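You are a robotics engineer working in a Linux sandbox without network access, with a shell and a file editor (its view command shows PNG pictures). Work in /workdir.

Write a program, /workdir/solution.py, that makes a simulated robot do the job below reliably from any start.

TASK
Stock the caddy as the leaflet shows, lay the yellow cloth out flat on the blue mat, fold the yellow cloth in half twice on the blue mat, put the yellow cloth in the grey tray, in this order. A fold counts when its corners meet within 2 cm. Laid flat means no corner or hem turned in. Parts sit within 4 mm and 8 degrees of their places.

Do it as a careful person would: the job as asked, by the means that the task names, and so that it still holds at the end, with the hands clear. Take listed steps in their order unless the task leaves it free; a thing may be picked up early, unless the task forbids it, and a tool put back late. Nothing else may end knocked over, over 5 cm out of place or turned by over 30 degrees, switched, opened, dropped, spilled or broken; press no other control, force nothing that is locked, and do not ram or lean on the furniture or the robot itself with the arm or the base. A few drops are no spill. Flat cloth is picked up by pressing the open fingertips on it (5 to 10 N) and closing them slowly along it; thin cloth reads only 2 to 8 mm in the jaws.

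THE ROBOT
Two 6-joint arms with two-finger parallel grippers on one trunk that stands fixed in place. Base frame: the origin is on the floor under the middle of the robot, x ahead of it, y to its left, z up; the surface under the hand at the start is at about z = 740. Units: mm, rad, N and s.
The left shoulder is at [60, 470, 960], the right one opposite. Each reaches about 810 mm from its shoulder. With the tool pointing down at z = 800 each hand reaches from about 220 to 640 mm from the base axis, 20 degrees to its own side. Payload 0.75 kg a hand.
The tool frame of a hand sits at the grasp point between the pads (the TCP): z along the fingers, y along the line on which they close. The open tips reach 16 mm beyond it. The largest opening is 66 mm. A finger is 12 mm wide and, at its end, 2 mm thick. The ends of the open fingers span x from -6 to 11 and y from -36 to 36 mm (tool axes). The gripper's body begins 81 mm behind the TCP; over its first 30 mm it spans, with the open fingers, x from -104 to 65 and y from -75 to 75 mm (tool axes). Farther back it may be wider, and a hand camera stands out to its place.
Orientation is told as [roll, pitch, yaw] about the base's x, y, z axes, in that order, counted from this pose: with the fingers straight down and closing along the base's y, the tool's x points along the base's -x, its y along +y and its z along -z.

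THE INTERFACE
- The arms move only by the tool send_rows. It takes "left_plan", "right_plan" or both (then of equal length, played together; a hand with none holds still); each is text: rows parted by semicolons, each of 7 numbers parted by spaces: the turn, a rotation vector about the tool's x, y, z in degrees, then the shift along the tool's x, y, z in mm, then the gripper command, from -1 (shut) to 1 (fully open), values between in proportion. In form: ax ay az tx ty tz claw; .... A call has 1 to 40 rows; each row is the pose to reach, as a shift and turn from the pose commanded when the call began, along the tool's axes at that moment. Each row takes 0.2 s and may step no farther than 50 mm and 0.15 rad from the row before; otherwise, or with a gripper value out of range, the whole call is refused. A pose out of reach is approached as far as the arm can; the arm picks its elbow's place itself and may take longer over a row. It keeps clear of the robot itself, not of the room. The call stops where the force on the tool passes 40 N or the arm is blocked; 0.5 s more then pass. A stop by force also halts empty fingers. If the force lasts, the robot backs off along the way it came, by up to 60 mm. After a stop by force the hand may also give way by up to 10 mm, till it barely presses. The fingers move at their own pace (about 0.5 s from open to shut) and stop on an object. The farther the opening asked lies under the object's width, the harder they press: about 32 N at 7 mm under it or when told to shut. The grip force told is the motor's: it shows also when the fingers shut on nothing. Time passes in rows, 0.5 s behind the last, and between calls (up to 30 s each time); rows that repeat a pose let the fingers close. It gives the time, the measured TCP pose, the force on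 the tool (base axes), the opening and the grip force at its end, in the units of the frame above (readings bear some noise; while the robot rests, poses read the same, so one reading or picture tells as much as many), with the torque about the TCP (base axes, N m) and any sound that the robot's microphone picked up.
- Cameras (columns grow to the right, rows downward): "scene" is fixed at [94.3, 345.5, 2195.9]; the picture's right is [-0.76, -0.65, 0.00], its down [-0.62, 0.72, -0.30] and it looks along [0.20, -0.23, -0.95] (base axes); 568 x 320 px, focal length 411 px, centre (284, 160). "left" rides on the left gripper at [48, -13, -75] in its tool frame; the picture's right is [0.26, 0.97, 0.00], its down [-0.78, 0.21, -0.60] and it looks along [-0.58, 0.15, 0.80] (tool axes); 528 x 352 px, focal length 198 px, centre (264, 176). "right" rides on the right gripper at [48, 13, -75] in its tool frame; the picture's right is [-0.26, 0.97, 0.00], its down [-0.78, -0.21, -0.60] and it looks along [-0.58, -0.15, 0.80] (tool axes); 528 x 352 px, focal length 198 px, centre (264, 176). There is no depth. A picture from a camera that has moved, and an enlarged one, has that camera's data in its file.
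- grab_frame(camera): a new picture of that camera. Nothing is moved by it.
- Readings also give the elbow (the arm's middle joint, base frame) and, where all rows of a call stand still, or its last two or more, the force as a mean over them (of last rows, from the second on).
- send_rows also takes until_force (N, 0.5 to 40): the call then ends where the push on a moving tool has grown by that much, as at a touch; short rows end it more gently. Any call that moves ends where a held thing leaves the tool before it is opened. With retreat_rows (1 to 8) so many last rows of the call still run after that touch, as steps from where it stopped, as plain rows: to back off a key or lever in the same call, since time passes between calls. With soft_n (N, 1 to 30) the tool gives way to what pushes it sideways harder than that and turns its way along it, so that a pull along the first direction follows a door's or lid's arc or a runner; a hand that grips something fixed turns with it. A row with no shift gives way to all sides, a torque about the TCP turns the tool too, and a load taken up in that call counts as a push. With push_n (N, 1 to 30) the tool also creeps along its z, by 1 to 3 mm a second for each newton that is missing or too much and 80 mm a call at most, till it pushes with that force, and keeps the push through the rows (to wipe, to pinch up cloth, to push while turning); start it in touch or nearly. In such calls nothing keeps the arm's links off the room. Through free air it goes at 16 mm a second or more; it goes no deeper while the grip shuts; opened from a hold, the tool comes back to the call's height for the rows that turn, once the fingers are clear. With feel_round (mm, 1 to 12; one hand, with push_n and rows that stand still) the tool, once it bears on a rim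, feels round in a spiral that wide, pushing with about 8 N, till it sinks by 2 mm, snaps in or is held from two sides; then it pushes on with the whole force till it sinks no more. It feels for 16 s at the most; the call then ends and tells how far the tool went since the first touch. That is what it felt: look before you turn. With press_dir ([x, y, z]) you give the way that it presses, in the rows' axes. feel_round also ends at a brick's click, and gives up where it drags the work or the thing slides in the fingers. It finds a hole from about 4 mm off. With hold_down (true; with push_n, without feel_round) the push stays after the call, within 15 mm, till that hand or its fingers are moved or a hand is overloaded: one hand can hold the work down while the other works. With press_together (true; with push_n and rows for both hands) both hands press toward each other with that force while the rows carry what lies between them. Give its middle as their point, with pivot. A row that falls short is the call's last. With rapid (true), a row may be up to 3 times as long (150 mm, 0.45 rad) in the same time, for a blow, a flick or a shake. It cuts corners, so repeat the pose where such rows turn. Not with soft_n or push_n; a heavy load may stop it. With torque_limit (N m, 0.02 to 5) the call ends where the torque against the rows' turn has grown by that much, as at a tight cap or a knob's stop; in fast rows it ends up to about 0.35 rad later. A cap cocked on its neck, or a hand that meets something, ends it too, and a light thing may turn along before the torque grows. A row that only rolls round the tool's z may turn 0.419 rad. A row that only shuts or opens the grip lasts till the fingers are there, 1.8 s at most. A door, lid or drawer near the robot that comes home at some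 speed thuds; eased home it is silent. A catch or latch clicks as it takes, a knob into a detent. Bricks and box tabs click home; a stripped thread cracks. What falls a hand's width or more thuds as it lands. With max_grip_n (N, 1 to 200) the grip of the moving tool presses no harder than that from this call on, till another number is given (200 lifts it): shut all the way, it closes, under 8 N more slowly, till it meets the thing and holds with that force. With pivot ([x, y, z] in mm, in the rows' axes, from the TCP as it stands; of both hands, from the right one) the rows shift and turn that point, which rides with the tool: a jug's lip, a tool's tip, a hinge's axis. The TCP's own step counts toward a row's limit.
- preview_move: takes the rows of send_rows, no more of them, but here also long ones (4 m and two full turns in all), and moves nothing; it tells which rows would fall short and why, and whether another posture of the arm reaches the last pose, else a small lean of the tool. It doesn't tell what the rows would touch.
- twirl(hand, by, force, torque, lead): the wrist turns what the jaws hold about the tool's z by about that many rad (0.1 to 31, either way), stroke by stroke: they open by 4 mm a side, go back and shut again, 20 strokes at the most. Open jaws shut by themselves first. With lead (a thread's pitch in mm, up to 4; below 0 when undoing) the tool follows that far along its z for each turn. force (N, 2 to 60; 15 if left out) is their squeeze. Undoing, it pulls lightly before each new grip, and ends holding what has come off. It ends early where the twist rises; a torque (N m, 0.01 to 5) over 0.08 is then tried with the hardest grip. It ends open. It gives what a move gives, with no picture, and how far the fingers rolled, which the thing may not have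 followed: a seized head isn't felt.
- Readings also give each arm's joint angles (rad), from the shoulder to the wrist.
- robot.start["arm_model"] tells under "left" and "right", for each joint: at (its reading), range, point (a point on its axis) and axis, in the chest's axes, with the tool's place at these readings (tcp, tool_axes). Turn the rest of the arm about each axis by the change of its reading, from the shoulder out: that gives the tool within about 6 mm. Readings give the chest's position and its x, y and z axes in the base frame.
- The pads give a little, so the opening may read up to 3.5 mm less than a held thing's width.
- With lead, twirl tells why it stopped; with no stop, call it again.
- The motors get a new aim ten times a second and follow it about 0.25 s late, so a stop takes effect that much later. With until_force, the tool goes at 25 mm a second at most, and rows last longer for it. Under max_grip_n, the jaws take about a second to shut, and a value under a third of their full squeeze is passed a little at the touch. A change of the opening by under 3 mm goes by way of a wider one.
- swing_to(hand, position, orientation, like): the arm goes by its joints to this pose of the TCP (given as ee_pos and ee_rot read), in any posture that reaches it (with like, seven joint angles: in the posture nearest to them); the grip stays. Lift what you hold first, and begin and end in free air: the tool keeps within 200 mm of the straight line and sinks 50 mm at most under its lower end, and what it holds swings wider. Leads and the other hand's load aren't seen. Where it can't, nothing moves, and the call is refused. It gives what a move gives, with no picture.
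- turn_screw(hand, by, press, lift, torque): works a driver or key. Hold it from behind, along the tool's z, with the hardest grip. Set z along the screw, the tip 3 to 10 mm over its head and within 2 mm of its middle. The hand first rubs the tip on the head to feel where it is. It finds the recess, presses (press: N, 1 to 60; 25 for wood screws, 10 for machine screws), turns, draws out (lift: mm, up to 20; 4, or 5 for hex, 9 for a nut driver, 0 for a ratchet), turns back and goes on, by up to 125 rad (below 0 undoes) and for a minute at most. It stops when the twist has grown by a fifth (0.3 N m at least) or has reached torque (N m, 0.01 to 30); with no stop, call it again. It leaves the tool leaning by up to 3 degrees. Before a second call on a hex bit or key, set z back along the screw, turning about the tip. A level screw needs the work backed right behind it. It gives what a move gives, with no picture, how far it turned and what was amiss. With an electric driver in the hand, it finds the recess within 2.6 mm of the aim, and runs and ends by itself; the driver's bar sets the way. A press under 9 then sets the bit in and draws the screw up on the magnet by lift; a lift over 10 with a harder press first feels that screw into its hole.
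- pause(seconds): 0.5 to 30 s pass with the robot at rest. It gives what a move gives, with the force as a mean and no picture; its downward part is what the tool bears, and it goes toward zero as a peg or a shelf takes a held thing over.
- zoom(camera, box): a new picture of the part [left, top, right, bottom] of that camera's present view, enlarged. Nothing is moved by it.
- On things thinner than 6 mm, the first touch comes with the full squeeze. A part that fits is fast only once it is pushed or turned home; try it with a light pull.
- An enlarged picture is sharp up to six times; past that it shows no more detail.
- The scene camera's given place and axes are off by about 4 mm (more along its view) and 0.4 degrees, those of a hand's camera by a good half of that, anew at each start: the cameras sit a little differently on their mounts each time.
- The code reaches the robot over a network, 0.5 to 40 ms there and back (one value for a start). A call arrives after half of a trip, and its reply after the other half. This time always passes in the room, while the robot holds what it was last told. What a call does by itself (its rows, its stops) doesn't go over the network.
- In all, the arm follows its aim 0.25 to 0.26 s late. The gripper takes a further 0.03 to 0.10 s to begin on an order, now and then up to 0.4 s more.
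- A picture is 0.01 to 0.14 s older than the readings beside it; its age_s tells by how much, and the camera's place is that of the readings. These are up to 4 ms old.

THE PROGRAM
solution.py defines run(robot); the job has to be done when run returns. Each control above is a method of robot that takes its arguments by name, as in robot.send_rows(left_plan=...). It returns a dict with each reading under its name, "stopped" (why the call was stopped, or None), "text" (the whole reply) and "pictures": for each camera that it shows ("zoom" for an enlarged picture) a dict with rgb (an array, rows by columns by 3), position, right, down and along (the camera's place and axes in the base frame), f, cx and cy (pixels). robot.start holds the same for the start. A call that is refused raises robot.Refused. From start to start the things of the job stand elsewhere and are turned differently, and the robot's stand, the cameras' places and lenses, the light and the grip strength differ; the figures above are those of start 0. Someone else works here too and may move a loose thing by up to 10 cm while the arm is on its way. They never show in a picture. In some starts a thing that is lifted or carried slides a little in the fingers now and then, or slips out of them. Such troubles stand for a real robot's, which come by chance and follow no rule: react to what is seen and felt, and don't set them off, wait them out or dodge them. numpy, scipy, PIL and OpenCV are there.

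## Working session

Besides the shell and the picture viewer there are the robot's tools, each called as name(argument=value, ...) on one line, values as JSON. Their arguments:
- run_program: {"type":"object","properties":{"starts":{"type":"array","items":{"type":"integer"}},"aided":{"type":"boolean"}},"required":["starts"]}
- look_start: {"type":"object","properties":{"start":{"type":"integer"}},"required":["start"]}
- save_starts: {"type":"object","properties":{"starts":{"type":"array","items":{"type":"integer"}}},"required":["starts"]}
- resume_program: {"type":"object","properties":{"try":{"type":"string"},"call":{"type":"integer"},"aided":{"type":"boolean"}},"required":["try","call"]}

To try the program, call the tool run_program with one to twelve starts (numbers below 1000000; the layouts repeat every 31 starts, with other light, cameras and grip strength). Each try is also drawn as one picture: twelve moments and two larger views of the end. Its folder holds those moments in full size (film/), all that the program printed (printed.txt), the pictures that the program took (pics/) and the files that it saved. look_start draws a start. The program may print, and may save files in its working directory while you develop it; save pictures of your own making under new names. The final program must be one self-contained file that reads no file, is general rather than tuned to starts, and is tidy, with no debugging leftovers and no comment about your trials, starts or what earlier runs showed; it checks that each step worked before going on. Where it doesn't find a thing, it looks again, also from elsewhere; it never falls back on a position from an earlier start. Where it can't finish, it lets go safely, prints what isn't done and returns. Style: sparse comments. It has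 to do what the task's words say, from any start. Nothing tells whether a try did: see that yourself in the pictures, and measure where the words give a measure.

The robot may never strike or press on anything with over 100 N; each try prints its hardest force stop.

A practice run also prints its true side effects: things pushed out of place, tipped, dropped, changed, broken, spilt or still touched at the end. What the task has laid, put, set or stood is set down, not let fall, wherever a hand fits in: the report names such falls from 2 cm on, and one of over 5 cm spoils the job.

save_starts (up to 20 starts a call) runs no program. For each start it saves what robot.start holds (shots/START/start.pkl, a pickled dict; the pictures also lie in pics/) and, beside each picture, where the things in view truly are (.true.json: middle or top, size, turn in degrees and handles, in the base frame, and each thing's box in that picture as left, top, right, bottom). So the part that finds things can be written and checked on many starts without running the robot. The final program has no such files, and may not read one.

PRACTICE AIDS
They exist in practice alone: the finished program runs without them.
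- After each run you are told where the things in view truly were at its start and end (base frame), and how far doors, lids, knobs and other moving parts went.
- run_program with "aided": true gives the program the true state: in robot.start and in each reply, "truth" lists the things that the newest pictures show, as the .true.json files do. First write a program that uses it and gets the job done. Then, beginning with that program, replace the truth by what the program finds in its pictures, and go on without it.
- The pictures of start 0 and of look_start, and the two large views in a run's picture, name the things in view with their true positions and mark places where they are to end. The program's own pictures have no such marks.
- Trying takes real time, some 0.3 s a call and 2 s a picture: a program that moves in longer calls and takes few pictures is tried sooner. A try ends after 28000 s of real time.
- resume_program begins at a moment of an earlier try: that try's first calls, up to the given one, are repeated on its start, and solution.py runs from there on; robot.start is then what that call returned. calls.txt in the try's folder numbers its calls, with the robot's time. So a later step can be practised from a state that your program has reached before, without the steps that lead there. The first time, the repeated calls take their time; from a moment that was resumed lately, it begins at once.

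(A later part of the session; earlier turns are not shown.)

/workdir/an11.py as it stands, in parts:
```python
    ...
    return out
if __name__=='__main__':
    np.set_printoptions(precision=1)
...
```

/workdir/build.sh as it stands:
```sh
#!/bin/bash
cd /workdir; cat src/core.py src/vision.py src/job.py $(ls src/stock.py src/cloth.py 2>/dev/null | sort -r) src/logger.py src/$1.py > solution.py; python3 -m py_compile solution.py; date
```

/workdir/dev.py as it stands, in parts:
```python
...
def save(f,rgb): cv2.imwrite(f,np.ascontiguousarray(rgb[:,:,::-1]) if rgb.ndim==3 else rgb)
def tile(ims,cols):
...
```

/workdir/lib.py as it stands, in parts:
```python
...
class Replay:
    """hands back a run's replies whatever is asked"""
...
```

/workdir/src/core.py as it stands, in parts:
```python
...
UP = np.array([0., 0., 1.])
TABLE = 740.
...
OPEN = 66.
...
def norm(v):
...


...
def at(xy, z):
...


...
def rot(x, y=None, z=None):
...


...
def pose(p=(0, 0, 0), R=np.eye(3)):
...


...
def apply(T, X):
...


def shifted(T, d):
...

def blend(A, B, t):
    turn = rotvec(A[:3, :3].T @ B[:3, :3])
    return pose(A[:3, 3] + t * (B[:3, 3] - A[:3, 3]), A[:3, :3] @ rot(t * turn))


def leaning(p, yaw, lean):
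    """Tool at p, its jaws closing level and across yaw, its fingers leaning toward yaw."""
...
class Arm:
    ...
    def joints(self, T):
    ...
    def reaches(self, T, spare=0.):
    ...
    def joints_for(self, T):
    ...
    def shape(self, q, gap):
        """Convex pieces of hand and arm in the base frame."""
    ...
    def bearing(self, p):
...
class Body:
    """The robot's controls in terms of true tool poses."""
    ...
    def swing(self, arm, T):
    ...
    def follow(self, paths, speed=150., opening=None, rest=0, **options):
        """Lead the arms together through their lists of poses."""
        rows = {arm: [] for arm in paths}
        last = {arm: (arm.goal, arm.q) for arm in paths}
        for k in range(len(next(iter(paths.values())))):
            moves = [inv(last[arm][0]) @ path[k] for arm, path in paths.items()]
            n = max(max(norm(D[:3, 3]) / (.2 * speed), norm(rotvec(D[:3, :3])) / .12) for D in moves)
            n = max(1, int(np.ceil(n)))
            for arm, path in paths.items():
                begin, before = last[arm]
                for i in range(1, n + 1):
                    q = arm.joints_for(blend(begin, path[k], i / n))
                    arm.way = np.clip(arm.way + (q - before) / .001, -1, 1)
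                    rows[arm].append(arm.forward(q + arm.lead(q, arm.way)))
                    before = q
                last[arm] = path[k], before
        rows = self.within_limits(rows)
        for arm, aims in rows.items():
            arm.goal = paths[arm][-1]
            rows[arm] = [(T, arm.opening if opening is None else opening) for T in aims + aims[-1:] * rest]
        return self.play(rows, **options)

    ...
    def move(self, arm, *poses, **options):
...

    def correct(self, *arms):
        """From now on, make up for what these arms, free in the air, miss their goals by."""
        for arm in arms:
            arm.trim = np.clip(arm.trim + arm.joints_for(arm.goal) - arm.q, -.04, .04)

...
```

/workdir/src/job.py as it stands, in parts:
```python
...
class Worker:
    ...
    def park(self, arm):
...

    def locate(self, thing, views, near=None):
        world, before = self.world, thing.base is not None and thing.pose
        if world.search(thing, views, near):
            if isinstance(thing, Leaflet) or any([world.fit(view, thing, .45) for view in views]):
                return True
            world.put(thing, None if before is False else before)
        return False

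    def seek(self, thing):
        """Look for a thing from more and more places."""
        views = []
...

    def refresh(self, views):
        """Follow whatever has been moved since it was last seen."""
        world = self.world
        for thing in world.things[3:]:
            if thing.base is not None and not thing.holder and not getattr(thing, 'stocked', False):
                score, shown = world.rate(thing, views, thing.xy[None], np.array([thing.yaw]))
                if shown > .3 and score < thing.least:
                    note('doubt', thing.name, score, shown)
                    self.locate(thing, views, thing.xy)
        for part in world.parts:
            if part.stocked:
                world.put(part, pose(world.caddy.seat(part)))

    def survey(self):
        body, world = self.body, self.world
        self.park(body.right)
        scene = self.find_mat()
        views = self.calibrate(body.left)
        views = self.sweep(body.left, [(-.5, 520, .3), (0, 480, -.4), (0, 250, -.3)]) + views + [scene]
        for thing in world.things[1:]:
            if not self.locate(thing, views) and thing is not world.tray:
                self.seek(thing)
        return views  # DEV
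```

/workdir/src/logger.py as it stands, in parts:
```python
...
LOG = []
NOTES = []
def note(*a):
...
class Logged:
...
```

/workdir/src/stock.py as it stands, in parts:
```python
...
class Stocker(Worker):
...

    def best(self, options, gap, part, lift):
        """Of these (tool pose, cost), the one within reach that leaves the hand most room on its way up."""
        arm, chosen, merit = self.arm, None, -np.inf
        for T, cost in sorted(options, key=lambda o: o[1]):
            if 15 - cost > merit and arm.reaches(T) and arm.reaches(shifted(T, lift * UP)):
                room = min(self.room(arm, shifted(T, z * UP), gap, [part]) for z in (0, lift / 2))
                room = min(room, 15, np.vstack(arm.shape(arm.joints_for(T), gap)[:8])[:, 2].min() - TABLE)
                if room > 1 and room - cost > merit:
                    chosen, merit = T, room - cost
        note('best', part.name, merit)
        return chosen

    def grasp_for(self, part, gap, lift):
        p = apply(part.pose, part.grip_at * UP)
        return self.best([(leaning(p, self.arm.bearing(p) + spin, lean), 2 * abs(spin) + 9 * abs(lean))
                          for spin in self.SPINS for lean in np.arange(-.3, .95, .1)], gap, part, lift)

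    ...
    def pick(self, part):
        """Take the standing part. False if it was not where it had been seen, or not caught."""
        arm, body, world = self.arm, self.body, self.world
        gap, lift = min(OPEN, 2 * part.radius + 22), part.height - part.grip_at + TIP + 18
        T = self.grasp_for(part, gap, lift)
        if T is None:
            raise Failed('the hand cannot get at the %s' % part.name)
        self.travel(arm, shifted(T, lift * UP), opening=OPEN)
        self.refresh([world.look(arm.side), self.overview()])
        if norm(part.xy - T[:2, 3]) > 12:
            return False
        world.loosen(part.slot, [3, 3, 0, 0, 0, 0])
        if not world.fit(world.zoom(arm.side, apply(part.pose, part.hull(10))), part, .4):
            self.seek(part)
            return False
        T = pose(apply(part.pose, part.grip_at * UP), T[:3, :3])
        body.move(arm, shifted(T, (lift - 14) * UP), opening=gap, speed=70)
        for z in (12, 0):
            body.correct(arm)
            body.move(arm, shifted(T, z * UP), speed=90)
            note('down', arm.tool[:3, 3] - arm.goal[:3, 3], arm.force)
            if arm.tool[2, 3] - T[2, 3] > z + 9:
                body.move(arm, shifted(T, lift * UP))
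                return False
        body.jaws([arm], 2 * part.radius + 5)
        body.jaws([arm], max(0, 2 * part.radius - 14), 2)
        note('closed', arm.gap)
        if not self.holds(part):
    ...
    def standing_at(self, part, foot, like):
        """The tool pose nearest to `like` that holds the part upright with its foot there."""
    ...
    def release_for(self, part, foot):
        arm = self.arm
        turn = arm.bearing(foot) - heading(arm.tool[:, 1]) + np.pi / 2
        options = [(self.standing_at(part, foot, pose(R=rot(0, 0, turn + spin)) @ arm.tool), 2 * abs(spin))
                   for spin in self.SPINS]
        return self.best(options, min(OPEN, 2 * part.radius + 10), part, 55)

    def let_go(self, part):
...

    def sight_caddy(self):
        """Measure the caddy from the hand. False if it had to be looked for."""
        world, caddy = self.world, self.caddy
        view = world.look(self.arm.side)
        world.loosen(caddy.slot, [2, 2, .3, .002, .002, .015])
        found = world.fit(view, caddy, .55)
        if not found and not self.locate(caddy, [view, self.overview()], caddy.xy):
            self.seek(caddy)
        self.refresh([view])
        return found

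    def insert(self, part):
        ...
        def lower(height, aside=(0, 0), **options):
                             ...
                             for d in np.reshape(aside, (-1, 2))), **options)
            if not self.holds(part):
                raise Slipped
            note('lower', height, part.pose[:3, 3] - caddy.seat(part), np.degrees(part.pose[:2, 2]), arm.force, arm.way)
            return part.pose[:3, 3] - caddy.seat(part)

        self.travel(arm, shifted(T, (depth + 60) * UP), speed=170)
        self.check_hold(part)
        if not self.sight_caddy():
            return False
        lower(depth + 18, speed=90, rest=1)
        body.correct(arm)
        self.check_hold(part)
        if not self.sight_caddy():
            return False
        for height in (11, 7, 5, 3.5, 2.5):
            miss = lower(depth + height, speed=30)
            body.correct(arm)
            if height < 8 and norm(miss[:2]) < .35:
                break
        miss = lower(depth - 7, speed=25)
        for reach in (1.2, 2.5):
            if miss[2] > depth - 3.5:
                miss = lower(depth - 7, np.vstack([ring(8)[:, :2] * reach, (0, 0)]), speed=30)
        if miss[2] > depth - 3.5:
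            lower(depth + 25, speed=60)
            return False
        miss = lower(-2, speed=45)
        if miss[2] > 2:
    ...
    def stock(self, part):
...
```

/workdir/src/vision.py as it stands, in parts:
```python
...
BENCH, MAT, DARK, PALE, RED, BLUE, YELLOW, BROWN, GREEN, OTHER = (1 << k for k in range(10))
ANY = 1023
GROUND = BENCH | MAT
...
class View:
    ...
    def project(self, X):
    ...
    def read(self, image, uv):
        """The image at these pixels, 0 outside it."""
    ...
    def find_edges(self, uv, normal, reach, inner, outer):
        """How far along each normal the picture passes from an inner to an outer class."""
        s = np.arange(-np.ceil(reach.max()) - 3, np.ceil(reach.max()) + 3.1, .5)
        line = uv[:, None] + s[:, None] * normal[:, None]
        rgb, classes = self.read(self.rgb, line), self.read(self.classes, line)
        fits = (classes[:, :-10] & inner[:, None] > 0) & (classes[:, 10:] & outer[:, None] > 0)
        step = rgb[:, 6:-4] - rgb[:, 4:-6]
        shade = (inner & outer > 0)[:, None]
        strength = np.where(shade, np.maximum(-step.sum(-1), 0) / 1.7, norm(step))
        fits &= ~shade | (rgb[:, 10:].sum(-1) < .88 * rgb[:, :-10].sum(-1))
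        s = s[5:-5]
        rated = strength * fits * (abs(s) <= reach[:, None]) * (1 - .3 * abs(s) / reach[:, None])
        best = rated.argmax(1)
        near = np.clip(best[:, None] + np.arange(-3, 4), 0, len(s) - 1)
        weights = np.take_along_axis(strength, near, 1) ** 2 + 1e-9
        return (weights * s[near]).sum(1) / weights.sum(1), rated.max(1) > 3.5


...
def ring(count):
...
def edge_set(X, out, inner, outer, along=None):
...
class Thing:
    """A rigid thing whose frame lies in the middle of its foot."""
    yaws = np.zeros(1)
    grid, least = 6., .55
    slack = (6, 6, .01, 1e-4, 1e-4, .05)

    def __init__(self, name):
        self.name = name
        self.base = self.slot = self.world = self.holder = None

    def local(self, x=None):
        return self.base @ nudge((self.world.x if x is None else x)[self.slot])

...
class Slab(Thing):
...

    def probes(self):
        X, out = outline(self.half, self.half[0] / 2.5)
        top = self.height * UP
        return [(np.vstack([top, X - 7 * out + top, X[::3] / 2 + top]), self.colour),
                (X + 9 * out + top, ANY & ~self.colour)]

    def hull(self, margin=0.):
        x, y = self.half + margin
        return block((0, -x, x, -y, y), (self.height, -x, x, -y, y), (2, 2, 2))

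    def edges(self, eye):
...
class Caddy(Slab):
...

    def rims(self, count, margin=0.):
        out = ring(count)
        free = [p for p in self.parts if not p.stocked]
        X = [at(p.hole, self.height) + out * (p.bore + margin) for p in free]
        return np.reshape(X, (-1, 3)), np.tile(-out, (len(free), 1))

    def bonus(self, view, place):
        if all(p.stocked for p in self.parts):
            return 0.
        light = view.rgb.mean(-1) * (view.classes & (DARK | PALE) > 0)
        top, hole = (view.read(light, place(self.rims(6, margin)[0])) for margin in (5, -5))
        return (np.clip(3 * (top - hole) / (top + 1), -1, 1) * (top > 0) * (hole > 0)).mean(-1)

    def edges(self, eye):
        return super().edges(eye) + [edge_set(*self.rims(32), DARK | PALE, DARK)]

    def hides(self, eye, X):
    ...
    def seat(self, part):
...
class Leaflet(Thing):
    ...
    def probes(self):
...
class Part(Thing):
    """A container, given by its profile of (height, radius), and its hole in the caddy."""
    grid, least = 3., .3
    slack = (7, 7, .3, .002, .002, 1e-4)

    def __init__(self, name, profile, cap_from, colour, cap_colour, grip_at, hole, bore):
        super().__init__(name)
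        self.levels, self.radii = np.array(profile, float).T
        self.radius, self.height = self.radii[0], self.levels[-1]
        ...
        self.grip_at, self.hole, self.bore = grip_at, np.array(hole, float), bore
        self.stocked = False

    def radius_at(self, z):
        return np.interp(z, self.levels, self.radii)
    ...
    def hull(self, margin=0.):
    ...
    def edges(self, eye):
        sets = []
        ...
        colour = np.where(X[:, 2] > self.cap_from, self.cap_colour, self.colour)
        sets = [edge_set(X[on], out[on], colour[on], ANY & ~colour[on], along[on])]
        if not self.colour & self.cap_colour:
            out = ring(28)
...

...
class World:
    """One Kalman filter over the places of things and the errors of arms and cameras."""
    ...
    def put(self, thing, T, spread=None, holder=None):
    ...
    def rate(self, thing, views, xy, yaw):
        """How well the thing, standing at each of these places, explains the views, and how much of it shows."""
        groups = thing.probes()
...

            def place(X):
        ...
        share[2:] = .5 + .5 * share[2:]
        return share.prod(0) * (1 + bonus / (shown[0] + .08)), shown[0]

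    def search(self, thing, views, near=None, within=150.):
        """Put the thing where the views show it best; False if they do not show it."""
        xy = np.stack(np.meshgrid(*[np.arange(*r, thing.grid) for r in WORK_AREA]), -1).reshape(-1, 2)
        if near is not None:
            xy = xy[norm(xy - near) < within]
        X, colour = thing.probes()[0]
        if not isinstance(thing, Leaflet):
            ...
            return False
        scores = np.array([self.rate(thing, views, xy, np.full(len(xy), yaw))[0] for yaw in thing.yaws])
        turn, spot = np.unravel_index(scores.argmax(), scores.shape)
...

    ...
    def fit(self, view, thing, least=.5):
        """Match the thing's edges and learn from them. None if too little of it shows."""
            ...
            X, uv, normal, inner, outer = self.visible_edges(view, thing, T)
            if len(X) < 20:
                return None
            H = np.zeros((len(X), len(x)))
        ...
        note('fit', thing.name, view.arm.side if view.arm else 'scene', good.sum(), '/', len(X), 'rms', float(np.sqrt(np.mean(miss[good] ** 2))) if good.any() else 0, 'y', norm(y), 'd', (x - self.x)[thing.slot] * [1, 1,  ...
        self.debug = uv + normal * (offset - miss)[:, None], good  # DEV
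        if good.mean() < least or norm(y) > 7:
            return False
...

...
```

```bash
cd /workdir && grep -h 'lower 21' runs/011_start*/notes.txt | sed 's/  */ /g' | cut -c1-40 | tr '\n' ' '; python3 - <<'E'
def sub(f,*pairs):
    s=open(f).read()
    for a,b in zip(pairs[::2],pairs[1::2]):
        assert s.count(a)==1,(s.count(a),a)
        s=s.replace(a,b)
    open(f,'w').write(s)
open('ed.py','w').write('''def sub(f,*pairs):
    f='/workdir/src/'+f+'.py';s=open(f).read()
    for a,b in zip(pairs[::2],pairs[1::2]):
        assert s.count(a)==1,(s.count(a),a)
        s=s.replace(a,b)
    open(f,'w').write(s)
def redef(f,name,new):
    """replace the def/class that begins with `name` (with its indent)"""
    f='/workdir/src/'+f+'.py';L=open(f).read().split('\\n')
    k=[i for i,l in enumerate(L) if l.startswith(name)];assert len(k)==1,(name,k)
    i=k[0];ind=len(name)-len(name.lstrip());j=i+1
    while j<len(L) and (not L[j].strip() or len(L[j])-len(L[j].lstrip())>ind): j+=1
    while not L[j-1].strip(): j-=1
    L[i:j]=new.strip('\\n').split('\\n') if new else []
    open(f,'w').write('\\n'.join(L))
''')
from ed import *
sub('vision',"""        shade = (inner & outer > 0)[:, None]
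""","""        shade = (outer == DARK)[:, None]
""","""        fits &= ~shade | (rgb[:, 10:].sum(-1) < .88 * rgb[:, :-10].sum(-1))
""","""        fits &= np.where(shade, rgb[:, 10:].sum(-1) < .88 * rgb[:, :-10].sum(-1), classes[:, :-10] != classes[:, 10:])
""","""        sets = [edge_set(X[on], out[on], colour[on], ANY & ~colour[on], along[on])]
""","""        gloss = np.where(colour == BROWN, PALE | DARK | OTHER, 0)
        sets = [edge_set(X[on], out[on], (colour | gloss)[on], ANY & ~colour[on], along[on])]
""","""        if all(p.stocked for p in self.parts):
            return 0.
        light = view.rgb.mean(-1) * (view.classes & (DARK | PALE) > 0)
        top, hole = (view.read(light, place(self.rims(6, margin)[0])) for margin in (5, -5))
        return (np.clip(3 * (top - hole) / (top + 1), -1, 1) * (top > 0) * (hole > 0)).mean(-1)
""","""        light, signs = view.rgb.mean(-1) * (view.classes & (DARK | PALE) > 0), []
        for p in self.parts:
            if p.stocked:
                axis = at(p.hole, 0) + np.outer(np.linspace(45, p.levels[1], 6), UP)
                signs.append(view.read(view.classes, place(axis)) & p.colour > 0)
            else:
                top, hole = (view.read(light, place(at(p.hole, self.height) + ring(6) * (p.bore + d))) for d in (5, -5))
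                signs.append(np.clip(3 * (top - hole) / (top + 1), -1, 1) * (top > 0) * (hole > 0))
        return np.hstack(signs).mean(-1)
""","""    def rims(self, count, margin=0.):
        out = ring(count)
        free = [p for p in self.parts if not p.stocked]
        X = [at(p.hole, self.height) + out * (p.bore + margin) for p in free]
        return np.reshape(X, (-1, 3)), np.tile(-out, (len(free), 1))
""","""    def probes(self):
        (top, colour), (around, _) = super().probes()
        return [(top, ANY & ~GROUND if self.parts[0].stocked else colour), (around, ANY & ~DARK)]
""","""        return super().edges(eye) + [edge_set(*self.rims(32), DARK | PALE, DARK)]
""","""        return super().edges(eye) + [edge_set(at(p.hole, self.height) + ring(32) * p.bore, -ring(32), DARK | PALE, DARK)
                                     for p in self.parts if not p.stocked]
""","""        return share.prod(0) * (1 + bonus / (shown[0] + .08)), shown[0]
""","""        return share.prod(0) * (1 + bonus / (shown[0] + .08))

    def gone(self, thing, views):
        \"\"\"Whether the views show bare bench where the thing stood.\"\"\"
        X = apply(thing.pose, thing.hull() * [.6, .6, .8])
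        classes = np.hstack([view.read(view.classes, view.project(X)) for view in views])
        return (classes & GROUND > 0).sum() > .35 * (classes > 0).sum() + 2
""","explains the views, and how much of it shows.","explains the views.",
"np.full(len(xy), yaw))[0] for yaw","np.full(len(xy), yaw)) for yaw",
"(self.height, -x, x, -y, y), (2, 2, 2))","(self.height, -x, x, -y, y), (4, 4, 2))",
"        self.base = self.slot = self.world = self.holder = None\n","        self.base = self.slot = self.world = self.holder = None\n        self.stocked = False\n",
"bore\n        self.stocked = False\n","bore\n",
"            if len(X) < 20:\n","            if len(X) < thing.enough:\n",
"    grid, least = 6., .55\n","    grid, least, enough = 6., .55, 50\n","    grid, least = 3., .3\n","    grid, least, enough = 3., .3, 20\n")
redef('job','    def locate','''
    def locate(self, thing, views, near=None):
        world = self.world
        before = thing.base, world.x.copy(), world.P.copy()
        if world.search(thing, views, near):
            if isinstance(thing, Leaflet) or any([world.fit(view, thing, .45) for view in views]):
                return True
        thing.base, world.x[:], world.P = before
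        return False
''')
redef('job','    def refresh','''
    def refresh(self, views, *others):
        """Follow whatever has been moved since it was last seen."""
        world = self.world
        for thing in world.things[3:]:
            if thing.base is not None and not (thing.holder or thing.stocked or thing in others) \\
                    and world.gone(thing, views):
                note('GONE', thing.name)
                self.locate(thing, views, thing.xy)
        for part in world.parts:
            if part.stocked:
                world.put(part, pose(world.caddy.seat(part)))
''')
sub('job',"        self.park(body.right)\n","        for arm in body.arms.values():\n            body.swing(arm, arm.tool)\n        self.park(body.right)\n")
sub('core',"    def correct(self, *arms):","    def correct(self, *arms, share=1.):","arm.trim + arm.joints_for(arm.goal) - arm.q,","arm.trim + share * (arm.joints_for(arm.goal) - arm.q),","(q - before) / .001","(q - before) / .003")
redef('stock','    def best','''
    def best(self, options, gap, part):
        """Of these (tool pose, pose to come from, cost), the one within reach that leaves the hand most room."""
        arm, chosen, merit = self.arm, None, -np.inf
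        for T, before, cost in sorted(options, key=lambda o: o[2]):
            if 15 - cost > merit and arm.reaches(T) and arm.reaches(before):
                cost += 12 * max(0, .7 - arm.joints(T)[4])
                room = min(self.room(arm, blend(T, before, t), gap, [part]) for t in (0, .5, 1))
                room = min(room, 15, np.vstack(arm.shape(arm.joints_for(T), gap)[:8])[:, 2].min() - TABLE)
                if room > 1 and room - cost > merit:
                    chosen, merit = T, room - cost
        note('best', part.name, merit)
        return chosen
''')
redef('stock','    def grasp_for','''
    def grasp_for(self, part, gap, back):
        p = apply(part.pose, part.grip_at * UP)
        poses = [(leaning(p, self.arm.bearing(p) + spin, lean), 2 * abs(spin) + 9 * abs(lean))
                 for spin in self.SPINS for lean in np.arange(-.3, .95, .1)]
        return self.best([(T, drawn_back(T, back), cost) for T, cost in poses], gap, part)
''')
sub('core',"def blend(","def drawn_back(T, distance):\n    return shifted(T, -distance * T[:3, 2])\n\n\ndef blend(")
s=open('src/stock.py').read()
s=s.replace("shifted(T, lift * UP)","drawn_back(T, back)").replace("shifted(T, (lift - 14) * UP)","drawn_back(T, back - 14)").replace("gap, lift","gap, back").replace("body.move(arm, shifted(T, z * UP), speed=90)","body.move(arm, drawn_back(T, z), speed=90)")
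open('src/stock.py','w').write(s)
sub('stock',"""        options = [(self.standing_at(part, foot, pose(R=rot(0, 0, turn + spin)) @ arm.tool), 2 * abs(spin))
                   for spin in self.SPINS]
        return self.best(options, min(OPEN, 2 * part.radius + 10), part, 55)
""","""        poses = [(self.standing_at(part, foot, pose(R=rot(0, 0, turn + spin)) @ arm.tool), 2 * abs(spin))
                 for spin in self.SPINS]
        return self.best([(T, shifted(T, 55 * UP), cost) for T, cost in poses], min(OPEN, 2 * part.radius + 10), part)
""","""        if T is None:
            self.stand_aside""","""        if T is None or T[2, 2] > -.85:
            self.stand_aside""","        found = world.fit(view, caddy, .55)\n","        found = world.fit(view, caddy, .5) is not False\n",
"    def sight_caddy(self):","    def sight_caddy(self, part):","self.refresh([view])","self.refresh([view], part)",
"""        for height in (11, 7, 5, 3.5, 2.5):
            miss = lower(depth + height, speed=30)
            body.correct(arm)
            if height < 8 and norm(miss[:2]) < .35:
                break
""","""        for height, share in ((11, .8), (7, .6), (3.5, .5)):
            lower(depth + height, speed=30)
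            body.correct(arm, share=share)
""")
s=open('src/stock.py').read().replace("self.sight_caddy()","self.sight_caddy(part)")
open('src/stock.py','w').write(s)
E
./build.sh exp3
```

```text
[40] lower 21.00 [-1.34 -0.4 21.44] [0.2 [69] lower 21.00 [ 0.17 0.1 21. ] [-0.35 [98] lower 21.00 [-0.7 1.17 22.88] [-0.0 [127] lower 21.00 [-0.73 -0.29 20.35] [- [40] lower 21.00 [-0.09 0.52 21.59] [-0. [69] lower 21.00 [ 0.49 0.74 21.62] [-0. [98] lower 21.00 [ 0.75 0.09 21.28] [ 0. [127] lower 21.00 [-1.7 -0.42 20.34] [0. [156] lower 21.00 [-0.38 -0.64 21.31] [0 [40] lower 21.00 [ 0.38 0.45 22.73] [-0. [69] lower 21.00 [ 0.74 0.16 21.45] [-0. [97] lower 21.00 [ 0.21 0.35 23.15] [ 0. [123] lower 21.00 [ 0.71 1.57 20.06] [-0 [152] lower 21.00 [-0.17 0.65 22.41] [-0 [181] lower 21.00 [ 0.2 0.54 21.28] [-0. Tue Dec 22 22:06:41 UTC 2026
```

run_program(starts=[0,18,1,2,3,4,5,7,8,9], aided=true)

```text
start 0: the program ran to its end; ended at 388 s after 430 calls; force stops 0; side effects: none; picture: runs/012_start0/film.png
truly, at the start (base frame, mm): cleaning caddy middle [337.0, 392.0, 757.0], turned -90.0 degrees; alcohol dispenser middle [497.0, 369.0, 789.0], turned 37.0 degrees; flux remover can middle [498.0, 217.0, 804.0], turned -12.0 degrees; lacquer bottle middle [482.0, 449.0, 786.0], turned 27.0 degrees; swab tube middle [571.0, 330.0, 792.0], turned 67.0 degrees; flux bottle middle [430.0, 539.0, 790.0], turned 180.0 degrees; solder tube middle [517.0, 121.0, 782.0], turned 8.0 degrees; yellow cloth middle [602.0, -264.0, 756.0], its own corners [[558.0, -303.0, 741.0], [620.0, -352.0, 751.0], [721.0, -196.0, 741.0], [554.0, -226.0, 747.0]], 27% lying open; blue mat top [425.0, 60.0, 742.0], turned -90.0 degrees; clean tray top [358.0, -275.0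, 744.0], turned -90.0 degrees; grey tray middle [358.0, -275.0, 750.0], turned -90.0 degrees
truly, at the end (base frame, mm): cleaning caddy middle [341.0, 389.0, 757.0], turned -89.0 degrees; alcohol dispenser middle [367.0, 449.0, 794.0], turned 77.0 degrees; flux remover can middle [369.0, 383.0, 807.0], turned -42.0 degrees; lacquer bottle middle [369.0, 323.0, 791.0], turned 110.0 degrees; swab tube middle [303.0, 448.0, 797.0], turned 79.0 degrees; flux bottle middle [306.0, 381.0, 795.0], turned 166.0 degrees; solder tube middle [307.0, 322.0, 785.0], turned 44.0 degrees; yellow cloth middle [602.0, -264.0, 756.0], its own corners [[558.0, -303.0, 741.0], [620.0, -352.0, 751.0], [721.0, -196.0, 741.0], [554.0, -226.0, 747.0]], 27% lying open; blue mat top [425.0, 60.0, 742.0], turned -90.0 degrees; clean tray top [358.0, -275.0, 744.0], turned -90.0 degrees
Traceback (most recent call last):
  File "solution.py", line 1194, in run
    main(Logged(robot))
    ~~~~^^^^^^^^^^^^^^^
  File "solution.py", line 1205, in run
    note('=====',p.name,b.reply['time_s']);k.stock(p)
                                           ~~~~~~~^^^
  File "solution.py", line 1168, in stock
    raise Failed('the %s did not go into the caddy' % part.name)
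<run_path>.Failed: the solder tube did not go into the caddy

start 18: the program ran to its end; ended at 182 s after 146 calls; force stops 0; side effects: none; picture: runs/012_start18/film.png
truly, at the start (base frame, mm): cleaning caddy middle [408.0, 450.0, 757.0], turned -71.0 degrees; alcohol dispenser middle [630.0, 523.0, 789.0], turned -150.0 degrees; flux remover can middle [704.0, 309.0, 802.0], turned -93.0 degrees; lacquer bottle middle [317.0, 261.0, 786.0], turned 11.0 degrees; swab tube middle [417.0, 99.0, 794.0], turned -24.0 degrees; flux bottle middle [531.0, 101.0, 792.0], turned -18.0 degrees; solder tube middle [769.0, 362.0, 780.0], turned -66.0 degrees; yellow cloth middle [599.0, -358.0, 756.0], its own corners [[551.0, -399.0, 740.0], [622.0, -437.0, 750.0], [680.0, -252.0, 741.0], [541.0, -348.0, 746.0]], 27% lying open; blue mat top [425.0, 10.0, 742.0], turned -90.0 degrees; clean tray top [358.0, -325.0, 744.0], turned -90.0 degrees; grey tray middle [358.0, -325.0, 750.0], turned -90.0 degrees
truly, at the end (base frame, mm): cleaning caddy middle [408.0, 450.0, 757.0], turned -71.0 degrees; alcohol dispenser middle [414.0, 516.0, 794.0], turned -148.0 degrees; flux remover can middle [567.0, 304.0, 802.0], turned -7.0 degrees; lacquer bottle middle [317.0, 261.0, 786.0], turned 11.0 degrees; swab tube middle [417.0, 99.0, 794.0], turned -24.0 degrees; flux bottle middle [531.0, 101.0, 792.0], turned -18.0 degrees; solder tube middle [769.0, 362.0, 780.0], turned -66.0 degrees; yellow cloth middle [599.0, -358.0, 756.0], its own corners [[551.0, -399.0, 740.0], [622.0, -437.0, 750.0], [680.0, -252.0, 741.0], [541.0, -348.0, 746.0]], 27% lying open; blue mat top [425.0, 10.0, 742.0], turned -90.0 degrees; clean tray top [358.0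, -325.0, 744.0], turned -90.0 degrees; grey tray middle [358.0, -325.0, 750.0], turned -90.0 degrees
Traceback (most recent call last):
  File "solution.py", line 1194, in run
    main(Logged(robot))
    ~~~~^^^^^^^^^^^^^^^
  File "solution.py", line 1205, in run
    note('=====',p.name,b.reply['time_s']);k.stock(p)
                                           ~~~~~~~^^^
  File "solution.py", line 1168, in stock
    raise Failed('the %s did not go into the caddy' % part.name)
<run_path>.Failed: the flux remover can did not go into the caddy

start 1: the program ran to its end; ended at 33 s after 19 calls; force stops 0; side effects: none; picture: runs/012_start1/film.png
truly, at the start (base frame, mm): cleaning caddy middle [369.0, 323.0, 757.0], turned -94.0 degrees; alcohol dispenser middle [740.0, 273.0, 789.0], turned 45.0 degrees; flux remover can middle [587.0, 228.0, 802.0], turned 25.0 degrees; lacquer bottle middle [573.0, 460.0, 786.0], turned -50.0 degrees; swab tube middle [653.0, 276.0, 792.0], turned 6.0 degrees; flux bottle middle [327.0, 96.0, 792.0], turned 149.0 degrees; solder tube middle [531.0, 203.0, 780.0], turned 97.0 degrees; yellow cloth middle [639.0, -377.0, 756.0], its own corners [[586.0, -391.0, 740.0], [625.0, -458.0, 751.0], [759.0, -335.0, 741.0], [601.0, -328.0, 741.0]], 28% lying open; blue mat top [475.0, -40.0, 742.0], turned -90.0 degrees; clean tray top [408.0, -375.0, 744.0], turned -90.0 degrees; grey tray middle [408.0, -375.0, 750.0], turned -90.0 degrees
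truly, at the end (base frame, mm): cleaning caddy middle [369.0, 323.0, 757.0], turned -94.0 degrees; alcohol dispenser middle [740.0, 273.0, 789.0], turned 45.0 degrees; flux remover can middle [587.0, 228.0, 802.0], turned 25.0 degrees; lacquer bottle middle [573.0, 460.0, 786.0], turned -50.0 degrees; swab tube middle [653.0, 276.0, 792.0], turned 6.0 degrees; flux bottle middle [327.0, 96.0, 792.0], turned 149.0 degrees; solder tube middle [531.0, 203.0, 780.0], turned 97.0 degrees; yellow cloth middle [639.0, -377.0, 756.0], its own corners [[586.0, -391.0, 740.0], [625.0, -458.0, 751.0], [759.0, -335.0, 741.0], [601.0, -328.0, 741.0]], 28% lying open; blue mat top [475.0, -40.0, 742.0], turned -90.0 degrees; clean tray top [408.0, -375.0, 744.0], turned -90.0 degrees; grey tray middle [408.0, -375.0, 750.0], turned -90.0 degrees
Traceback (most recent call last):
  File "solution.py", line 1194, in run
    main(Logged(robot))
    ~~~~^^^^^^^^^^^^^^^
  File "solution.py", line 1205, in run
    note('=====',p.name,b.reply['time_s']);k.stock(p)
                                           ~~~~~~~^^^
  File "solution.py", line 1160, in stock
    if (part.holder or self.pick(part)) and self.insert(part) and self.sits(part):
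                       ~~~~~~~~~^^^^^^
  File "solution.py", line 1011, in pick
    raise Failed('the hand cannot get at the %s' % part.name)
<run_path>.Failed: the hand cannot get at the alcohol dispenser

start 2: the program ran to its end; ended at 178 s after 136 calls; force stops 0; side effects: none; picture: runs/012_start2/film.png
truly, at the start (base frame, mm): cleaning caddy middle [329.0, 331.0, 757.0], turned 68.0 degrees; alcohol dispenser middle [696.0, 247.0, 789.0], turned 134.0 degrees; flux remover can middle [594.0, 375.0, 802.0], turned 178.0 degrees; lacquer bottle middle [501.0, 252.0, 786.0], turned 137.0 degrees; swab tube middle [397.0, 54.0, 794.0], turned 54.0 degrees; flux bottle middle [547.0, 146.0, 790.0], turned -110.0 degrees; solder tube middle [556.0, -46.0, 782.0], turned -19.0 degrees; yellow cloth middle [630.0, -455.0, 755.0], its own corners [[589.0, -497.0, 740.0], [644.0, -541.0, 755.0], [694.0, -354.0, 741.0], [585.0, -426.0, 741.0]], 25% lying open; blue mat top [425.0, -90.0, 742.0], turned -90.0 degrees; clean tray top [358.0, -425.0, 744.0], turned -90.0 degrees; grey tray middle [358.0, -425.0, 750.0], turned -90.0 degrees
truly, at the end (base frame, mm): cleaning caddy middle [330.0, 331.0, 757.0], turned 68.0 degrees; alcohol dispenser middle [283.0, 284.0, 794.0], turned 39.0 degrees; flux remover can middle [594.0, 375.0, 802.0], turned 178.0 degrees; lacquer bottle middle [501.0, 252.0, 786.0], turned 137.0 degrees; swab tube middle [397.0, 54.0, 794.0], turned 54.0 degrees; flux bottle middle [547.0, 146.0, 790.0], turned -110.0 degrees; solder tube middle [556.0, -46.0, 782.0], turned -19.0 degrees; yellow cloth middle [630.0, -455.0, 755.0], its own corners [[589.0, -497.0, 740.0], [644.0, -541.0, 755.0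], [694.0, -354.0, 741.0], [585.0, -426.0, 741.0]], 25% lying open; blue mat top [425.0, -90.0, 742.0], turned -90.0 degrees; clean tray top [358.0, -425.0, 744.0], turned -90.0 degrees; grey tray middle [358.0, -425.0, 750.0], turned -90.0 degrees
Traceback (most recent call last):
  File "solution.py", line 1194, in run
    main(Logged(robot))
    ~~~~^^^^^^^^^^^^^^^
  File "solution.py", line 1205, in run
    note('=====',p.name,b.reply['time_s']);k.stock(p)
                                           ~~~~~~~^^^
  File "solution.py", line 1168, in stock
    raise Failed('the %s did not go into the caddy' % part.name)
<run_path>.Failed: the flux remover can did not go into the caddy

start 3: the program ran to its end; ended at 168 s after 136 calls; force stops 0; side effects: none; picture: runs/012_start3/film.png
truly, at the start (base frame, mm): cleaning caddy middle [363.0, 351.0, 757.0], turned -80.0 degrees; alcohol dispenser middle [622.0, 277.0, 789.0], turned -150.0 degrees; flux remover can middle [510.0, 383.0, 802.0], turned -119.0 degrees; lacquer bottle middle [603.0, 381.0, 786.0], turned 161.0 degrees; swab tube middle [482.0, 142.0, 794.0], turned 99.0 degrees; flux bottle middle [541.0, 144.0, 792.0], turned -13.0 degrees; solder tube middle [509.0, 77.0, 782.0], turned 125.0 degrees; yellow cloth middle [604.0, -382.0, 755.0], its own corners [[565.0, -408.0, 741.0], [613.0, -458.0, 752.0], [699.0, -316.0, 741.0], [566.0, -328.0, 741.0]], 25% lying open; blue mat top [425.0, 10.0, 742.0], turned -90.0 degrees; clean tray top [358.0, -325.0, 744.0], turned -90.0 degrees; grey tray middle [358.0, -325.0, 750.0], turned -90.0 degrees
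truly, at the end (base frame, mm): cleaning caddy middle [363.0, 351.0, 757.0], turned -80.0 degrees; alcohol dispenser middle [379.0, 414.0, 794.0], turned -141.0 degrees; flux remover can middle [510.0, 383.0, 802.0], turned -119.0 degrees; lacquer bottle middle [603.0, 381.0, 786.0], turned 161.0 degrees; swab tube middle [482.0, 142.0, 794.0], turned 99.0 degrees; flux bottle middle [541.0, 144.0, 792.0], turned -13.0 degrees; solder tube middle [509.0, 77.0, 782.0], turned 125.0 degrees; yellow cloth middle [604.0, -382.0, 755.0], its own corners [[565.0, -408.0, 741.0], [613.0, -458.0, 752.0], [699.0, -316.0, 741.0], [566.0, -328.0, 741.0]], 25% lying open; blue mat top [425.0, 10.0, 742.0], turned -90.0 degrees; clean tray top [358.0, -325.0, 744.0], turned -90.0 degrees; grey tray middle [358.0, -325.0, 750.0], turned -90.0 degrees
Traceback (most recent call last):
  File "solution.py", line 1194, in run
    main(Logged(robot))
    ~~~~^^^^^^^^^^^^^^^
  File "solution.py", line 1205, in run
    note('=====',p.name,b.reply['time_s']);k.stock(p)
                                           ~~~~~~~^^^
  File "solution.py", line 1168, in stock
    raise Failed('the %s did not go into the caddy' % part.name)
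<run_path>.Failed: the flux remover can did not go into the caddy

start 4: the program ran to its end; ended at 263 s after 249 calls; force stops 0; side effects: none; picture: runs/012_start4/film.png
truly, at the start (base frame, mm): cleaning caddy middle [374.0, 337.0, 757.0], turned 165.0 degrees; alcohol dispenser middle [565.0, 371.0, 789.0], turned 138.0 degrees; flux remover can middle [499.0, 73.0, 804.0], turned -145.0 degrees; lacquer bottle middle [665.0, 427.0, 786.0], turned 6.0 degrees; swab tube middle [592.0, 122.0, 794.0], turned 33.0 degrees; flux bottle middle [512.0, 468.0, 790.0], turned 99.0 degrees; solder tube middle [377.0, 516.0, 780.0], turned 145.0 degrees; yellow cloth middle [623.0, -309.0, 756.0], its own corners [[560.0, -326.0, 740.0], [611.0, -393.0, 744.0], [731.0, -256.0, 741.0], [582.0, -265.0, 744.0]], 27% lying open; blue mat top [425.0, 10.0, 742.0], turned -90.0 degrees; clean tray top [358.0, -325.0, 744.0], turned -90.0 degrees; grey tray middle [358.0, -325.0, 750.0], turned -90.0 degrees
truly, at the end (base frame, mm): cleaning caddy middle [375.0, 336.0, 757.0], turned 165.0 degrees; alcohol dispenser middle [428.0, 295.0, 794.0], turned 124.0 degrees; flux remover can middle [362.0, 310.0, 807.0], turned -129.0 degrees; lacquer bottle middle [304.0, 325.0, 791.0], turned -7.0 degrees; swab tube middle [444.0, 357.0, 797.0], turned -11.0 degrees; flux bottle middle [378.0, 371.0, 795.0], turned -8.0 degrees; solder tube middle [322.0, 387.0, 785.0], turned 59.0 degrees; yellow cloth middle [623.0, -309.0, 756.0], its own corners [[560.0, -326.0, 740.0], [611.0, -393.0, 744.0], [731.0, -256.0, 741.0], [582.0, -265.0, 744.0]], 27% lying open; blue mat top [425.0, 10.0, 742.0], turned -90.0 degrees; clean tray top [358.0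, -325.0, 744.0], turned -90.0 degrees; grey tray middle [358.0, -325.0, 750.0], turned -90.0 degrees

start 5: the program ran to its end; ended at 396 s after 380 calls; force stops 0; side effects: none; picture: runs/012_start5/film.png
truly, at the start (base frame, mm): cleaning caddy middle [367.0, 436.0, 757.0], turned 53.0 degrees; alcohol dispenser middle [705.0, 297.0, 789.0], turned 32.0 degrees; flux remover can middle [502.0, 52.0, 804.0], turned 62.0 degrees; lacquer bottle middle [544.0, 485.0, 786.0], turned -158.0 degrees; swab tube middle [477.0, 256.0, 792.0], turned -101.0 degrees; flux bottle middle [316.0, 139.0, 792.0], turned 50.0 degrees; solder tube middle [364.0, 266.0, 780.0], turned 18.0 degrees; yellow cloth middle [591.0, -340.0, 755.0], its own corners [[544.0, -354.0, 741.0], [600.0, -426.0, 754.0], [704.0, -302.0, 741.0], [555.0, -282.0, 741.0]], 26% lying open; blue mat top [425.0, 10.0, 742.0], turned -90.0 degrees; clean tray top [358.0, -325.0, 744.0], turned -90.0 degrees; grey tray middle [358.0, -325.0, 750.0], turned -90.0 degrees
truly, at the end (base frame, mm): cleaning caddy middle [367.0, 436.0, 757.0], turned 53.0 degrees; alcohol dispenser middle [311.0, 402.0, 794.0], turned -44.0 degrees; flux remover can middle [348.0, 458.0, 807.0], turned 178.0 degrees; lacquer bottle middle [385.0, 506.0, 791.0], turned 87.0 degrees; swab tube middle [362.0, 365.0, 797.0], turned -93.0 degrees; flux bottle middle [400.0, 420.0, 795.0], turned 76.0 degrees; solder tube middle [435.0, 467.0, 785.0], turned -52.0 degrees; yellow cloth middle [591.0, -340.0, 755.0], its own corners [[544.0, -354.0, 741.0], [600.0, -426.0, 754.0], [704.0, -302.0, 741.0], [555.0, -282.0, 741.0]], 26% lying open; blue mat top [425.0, 10.0, 742.0], turned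 -90.0 degrees; clean tray top [358.0, -325.0, 744.0], turned -90.0 degrees; grey tray middle [358.0, -325.0, 750.0], turned -90.0 degrees
Traceback (most recent call last):
  File "solution.py", line 1194, in run
    main(Logged(robot))
    ~~~~^^^^^^^^^^^^^^^
  File "solution.py", line 1205, in run
    note('=====',p.name,b.reply['time_s']);k.stock(p)
                                           ~~~~~~~^^^
  File "solution.py", line 1168, in stock
    raise Failed('the %s did not go into the caddy' % part.name)
<run_path>.Failed: the solder tube did not go into the caddy

start 7: the program ran to its end; ended at 173 s after 136 calls; force stops 0; side effects: none; picture: runs/012_start7/film.png
truly, at the start (base frame, mm): cleaning caddy middle [359.0, 316.0, 757.0], turned -87.0 degrees; alcohol dispenser middle [547.0, 471.0, 789.0], turned -64.0 degrees; flux remover can middle [554.0, 378.0, 802.0], turned -152.0 degrees; lacquer bottle middle [420.0, 73.0, 788.0], turned 95.0 degrees; swab tube middle [459.0, 458.0, 792.0], turned 124.0 degrees; flux bottle middle [657.0, 245.0, 790.0], turned -150.0 degrees; solder tube middle [531.0, 150.0, 782.0], turned 100.0 degrees; yellow cloth middle [631.0, -414.0, 756.0], its own corners [[585.0, -442.0, 741.0], [670.0, -465.0, 741.0], [722.0, -345.0, 741.0], [572.0, -383.0, 743.0]], 27% lying open; blue mat top [475.0, -40.0, 742.0], turned -90.0 degrees; clean tray top [408.0, -375.0, 744.0], turned -90.0 degrees; grey tray middle [408.0, -375.0, 750.0], turned -90.0 degrees
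truly, at the end (base frame, mm): cleaning caddy middle [359.0, 316.0, 757.0], turned -87.0 degrees; alcohol dispenser middle [383.0, 376.0, 794.0], turned -126.0 degrees; flux remover can middle [554.0, 378.0, 802.0], turned -152.0 degrees; lacquer bottle middle [420.0, 73.0, 788.0], turned 95.0 degrees; swab tube middle [459.0, 458.0, 792.0], turned 124.0 degrees; flux bottle middle [657.0, 245.0, 790.0], turned -150.0 degrees; solder tube middle [531.0, 150.0, 782.0], turned 100.0 degrees; yellow cloth middle [631.0, -414.0, 756.0], its own corners [[585.0, -442.0, 741.0], [670.0, -465.0, 741.0], [722.0, -345.0, 741.0], [572.0, -383.0, 743.0]], 27% lying open; blue mat top [475.0, -40.0, 742.0], turned -90.0 degrees; clean tray top [408.0, -375.0, 744.0], turned -90.0 degrees; grey tray middle [408.0, -375.0, 750.0], turned -90.0 degrees
Traceback (most recent call last):
  File "solution.py", line 1194, in run
    main(Logged(robot))
    ~~~~^^^^^^^^^^^^^^^
  File "solution.py", line 1205, in run
    note('=====',p.name,b.reply['time_s']);k.stock(p)
                                           ~~~~~~~^^^
  File "solution.py", line 1168, in stock
    raise Failed('the %s did not go into the caddy' % part.name)
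<run_path>.Failed: the flux remover can did not go into the caddy

start 8: the program ran to its end; ended at 240 s after 265 calls; force stops 0; side effects: none; picture: runs/012_start8/film.png
truly, at the start (base frame, mm): cleaning caddy middle [336.0, 476.0, 757.0], turned 92.0 degrees; alcohol dispenser middle [316.0, 318.0, 789.0], turned -122.0 degrees; flux remover can middle [595.0, 546.0, 802.0], turned 164.0 degrees; lacquer bottle middle [344.0, 171.0, 788.0], turned -24.0 degrees; swab tube middle [516.0, 437.0, 792.0], turned 65.0 degrees; flux bottle middle [462.0, 361.0, 790.0], turned 146.0 degrees; solder tube middle [607.0, 359.0, 780.0], turned -56.0 degrees; yellow cloth middle [603.0, -288.0, 756.0], its own corners [[571.0, -327.0, 741.0], [630.0, -373.0, 752.0], [687.0, -198.0, 741.0], [543.0, -255.0, 741.0]], 27% lying open; blue mat top [425.0, 60.0, 742.0], turned -90.0 degrees; clean tray top [358.0, -275.0, 744.0], turned -90.0 degrees; grey tray middle [358.0, -275.0, 750.0], turned -90.0 degrees
truly, at the end (base frame, mm): cleaning caddy middle [329.0, 476.0, 757.0], turned 89.0 degrees; alcohol dispenser middle [303.0, 416.0, 794.0], turned -97.0 degrees; flux remover can middle [595.0, 546.0, 802.0], turned 164.0 degrees; lacquer bottle middle [344.0, 171.0, 788.0], turned -24.0 degrees; swab tube middle [516.0, 437.0, 792.0], turned 65.0 degrees; flux bottle middle [462.0, 361.0, 790.0], turned 146.0 degrees; solder tube middle [607.0, 359.0, 780.0], turned -56.0 degrees; yellow cloth middle [603.0, -288.0, 756.0], its own corners [[571.0, -327.0, 741.0], [630.0, -373.0, 752.0], [687.0, -198.0, 741.0], [543.0, -255.0, 741.0]], 27% lying open; blue mat top [425.0, 60.0, 742.0], turned -90.0 degrees; clean tray top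 [358.0, -275.0, 744.0], turned -90.0 degrees
Traceback (most recent call last):
  File "solution.py", line 1194, in run
    main(Logged(robot))
    ~~~~^^^^^^^^^^^^^^^
  File "solution.py", line 1205, in run
    note('=====',p.name,b.reply['time_s']);k.stock(p)
                                           ~~~~~~~^^^
  File "solution.py", line 1168, in stock
    raise Failed('the %s did not go into the caddy' % part.name)
<run_path>.Failed: the alcohol dispenser did not go into the caddy

start 9: the program ran to its end; ended at 254 s after 238 calls; force stops 0; side effects: none; picture: runs/012_start9/film.png
truly, at the start (base frame, mm): cleaning caddy middle [401.0, 291.0, 757.0], turned -92.0 degrees; alcohol dispenser middle [396.0, 68.0, 791.0], turned 51.0 degrees; flux remover can middle [572.0, 153.0, 804.0], turned -66.0 degrees; lacquer bottle middle [513.0, 280.0, 786.0], turned -71.0 degrees; swab tube middle [672.0, 216.0, 792.0], turned -172.0 degrees; flux bottle middle [628.0, 372.0, 790.0], turned 51.0 degrees; solder tube middle [305.0, 337.0, 780.0], turned -164.0 degrees; yellow cloth middle [645.0, -401.0, 755.0], its own corners [[603.0, -435.0, 741.0], [652.0, -484.0, 757.0], [743.0, -327.0, 741.0], [595.0, -361.0, 741.0]], 28% lying open; blue mat top [475.0, -40.0, 742.0], turned -90.0 degrees; clean tray top [408.0, -375.0, 744.0], turned -90.0 degrees; grey tray middle [408.0, -375.0, 750.0], turned -90.0 degrees
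truly, at the end (base frame, mm): cleaning caddy middle [402.0, 290.0, 757.0], turned -91.0 degrees; alcohol dispenser middle [429.0, 351.0, 794.0], turned 83.0 degrees; flux remover can middle [431.0, 283.0, 807.0], turned -106.0 degrees; lacquer bottle middle [429.0, 224.0, 791.0], turned -6.0 degrees; swab tube middle [367.0, 352.0, 797.0], turned -126.0 degrees; flux bottle middle [368.0, 284.0, 795.0], turned 60.0 degrees; solder tube middle [367.0, 224.0, 785.0], turned 156.0 degrees; yellow cloth middle [645.0, -401.0, 755.0], its own corners [[603.0, -435.0, 741.0], [652.0, -484.0, 757.0], [743.0, -327.0, 741.0], [595.0, -361.0, 741.0]], 28% lying open; blue mat top [475.0, -40.0, 742.0], turned -90.0 degrees; clean tray top [408.0, -375.0, 744.0], turned -90.0 degrees; grey tray middle [408.0, -375.0, 750.0], turned -90.0 degrees
```

```bash
cd /workdir; tail -qn1 runs/012_start*/notes.txt | tr '\n' ' '; echo; n(){ sed -n "/===== $2/,\$p" runs/012_start$1/notes.txt | sed 's/  */ /g' | grep -E "$3" | cut -c1-75| head -$4; echo; }; n 2 'flux r' . 5; n 0 solder 'sits|fit sol' 7; n 8 alco 'sits|fit alc' 7; grep -hE 'GONE|SLIP' runs/012*/notes.txt | cut -d' ' -f2- | sort | uniq -c; grep -h 'lower 21' runs/012*/notes.txt | sed 's/.*21.00 \[//;s/\].*//' | awk '{printf "%d ",$3}'
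```

```text
[430] real 608.09 cpu 35.33 [19] real 162.99 cpu 28.61 [146] real 329.63 cpu 30.69 [136] real 336.38 cpu 36.04 [136] real 299.26 cpu 30.59 [249] real 439.58 cpu 30.79 [380] real 602.98 cpu 43.41 [136] real 340.09 cpu 37.22 [265] real 399.50 cpu 28.66 [238] real 444.21 cpu 36.06 
[46] ===== flux remover can 81.60
[46] best flux remover can 15.00
[49] GONE solder tube
[49] search solder tube [554. -49.] 0.00 0.07 7
[50] fit flux remover can left 22 / 116 rms 0.59 y 0.66 d [-0.4 -0.93 0.07 

[158] fit solder tube left 44 / 102 rms 1.36 y 1.01 d [-0.57 0.62 -0.12 -0.
[165] fit solder tube left 36 / 50 rms 0.26 y 0.58 d [ 0. -0.64 0.6 0.24 0.
[167] fit solder tube left 48 / 49 rms 0.33 y 1.06 d [-0.83 0.19 -0.74 -0.1
[170] fit solder tube left 49 / 49 rms 0.33 y 0.09 d [-0.04 -0. -0.09 0.01 
[181] fit solder tube left 28 / 58 rms 0.87 y 1.32 d [-0.02 -0.09 6.55 0.36
[181] sits [-0.03 -0.14 6.57]
[185] fit solder tube left 32 / 62 rms 0.73 y 0.35 d [ 0.06 0.24 0.27 0.06 

[22] fit alcohol dispenser left 19 / 28 rms 0.75 y 0.94 d [ 3.15 -0.78 0.13
[22] fit alcohol dispenser scene 75 / 75 rms 0.22 y 1.09 d [-0.13 -0.15 0.0
[26] fit alcohol dispenser left 81 / 86 rms 0.59 y 0.95 d [-1.49 0.16 0.11 
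[33] fit alcohol dispenser left 54 / 54 rms 0.45 y 0.50 d [-0.51 -0.37 0.49
[35] fit alcohol dispenser left 55 / 55 rms 0.44 y 0.02 d [-0.01 0. 0.01 0.
[38] fit alcohol dispenser left 53 / 53 rms 0.41 y 0.03 d [-0.02 -0. 0.02 -
[49] fit alcohol dispenser left 38 / 53 rms 0.49 y 0.98 d [-0. 0.02 5.59 0.

      1 GONE alcohol dispenser
     14 GONE solder tube
21 20 19 21 21 20 22 21 21 20 20 20 21 20 21 20 22 20 21 21 21 21 21 21 30 29 30 21 21 22 21 20 21 20 21 22 21 22 21 20 21 21 20 21 20 20 20 20 21 20 20 20 19 20 21 21 21 21 
```

```bash
cd /workdir && cat >> src/logger.py <<'E'
def snap(view, world, tag):
    im = np.clip(view.rgb, 0, 255).astype(np.uint8)
    im[view.classes == 0] = im[view.classes == 0] // 2 + np.uint8([70, 0, 70])
    for (x, y), g in zip(*world.debug): cv2.circle(im, (int(x * 16), int(y * 16)), 20, (0, 255, 0) if g else (255, 0, 0), -1, cv2.LINE_AA, 4)
    SNAPS.append((len(LOG), tag, im))
    if len(SNAPS) > 300: SNAPS.pop(0)
SNAPS = []
E
python3 - <<'E'
from ed import *
sub('vision',"good  # DEV\n","good; snap(view, self, thing.name)  # DEV\n")
E
cat > rp.py <<'E'
from lib import *
import sys
def replay(run,upto=10**9):
    LOG.clear();SNAPS.clear();NOTES.clear()
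    r=Replay(run);r.L=r.L[:upto];b=Body(Logged(r));w=World(b);k=Stocker(b,w)
    try:
        k.survey()
        for p in w.parts: k.stock(p)
    except (StopIteration,Failed,AssertionError) as e: print('end',len(LOG),repr(e))
    return b,w,k
if __name__=='__main__':
    ims=[]
    for a in sys.argv[1:]:
        run,*cs=a.split(':');cs=[int(c) for c in cs];replay('runs/'+run,max(cs))
        ims+=[s[2] for s in SNAPS if s[0] in cs]
        for n in NOTES:
            if int(n[1:n.index(']')]) in cs: print(' '.join(n.split())[:110])
    save('v/a.png',tile(ims,3))
E
python3 rp.py 012_start2:50 012_start0:158:181 012_start8:48:49 
```

```text
end 50 StopIteration()
[50] fit flux remover can left 22 / 116 rms 0.59 y 0.66 d [-0.4 -0.93 0.07 0. -0. -0. ]
end 181 StopIteration()
[158] fit solder tube left 44 / 102 rms 1.36 y 1.01 d [-0.57 0.62 -0.12 -0.03 -0.03 0. ]
[181] fit solder tube left 28 / 58 rms 0.87 y 1.32 d [-0.02 -0.09 6.55 0.36 -0.69 0. ]
[181] sits [-0.03 -0.14 6.57]
[181] best solder tube 11.79
end 49 StopIteration()
[48] fit caddy left 196 / 212 rms 0.23 y 0.36 d [-0.23 -0.15 0.08 -0.02 0.07 -0.01]
[49] fit alcohol dispenser left 38 / 53 rms 0.47 y 0.99 d [-0. 0.02 5.64 0.29 0.11 -0. ]
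[49] sits [-0.05 0.26 5.66]
[49] best alcohol dispenser 14.10
```

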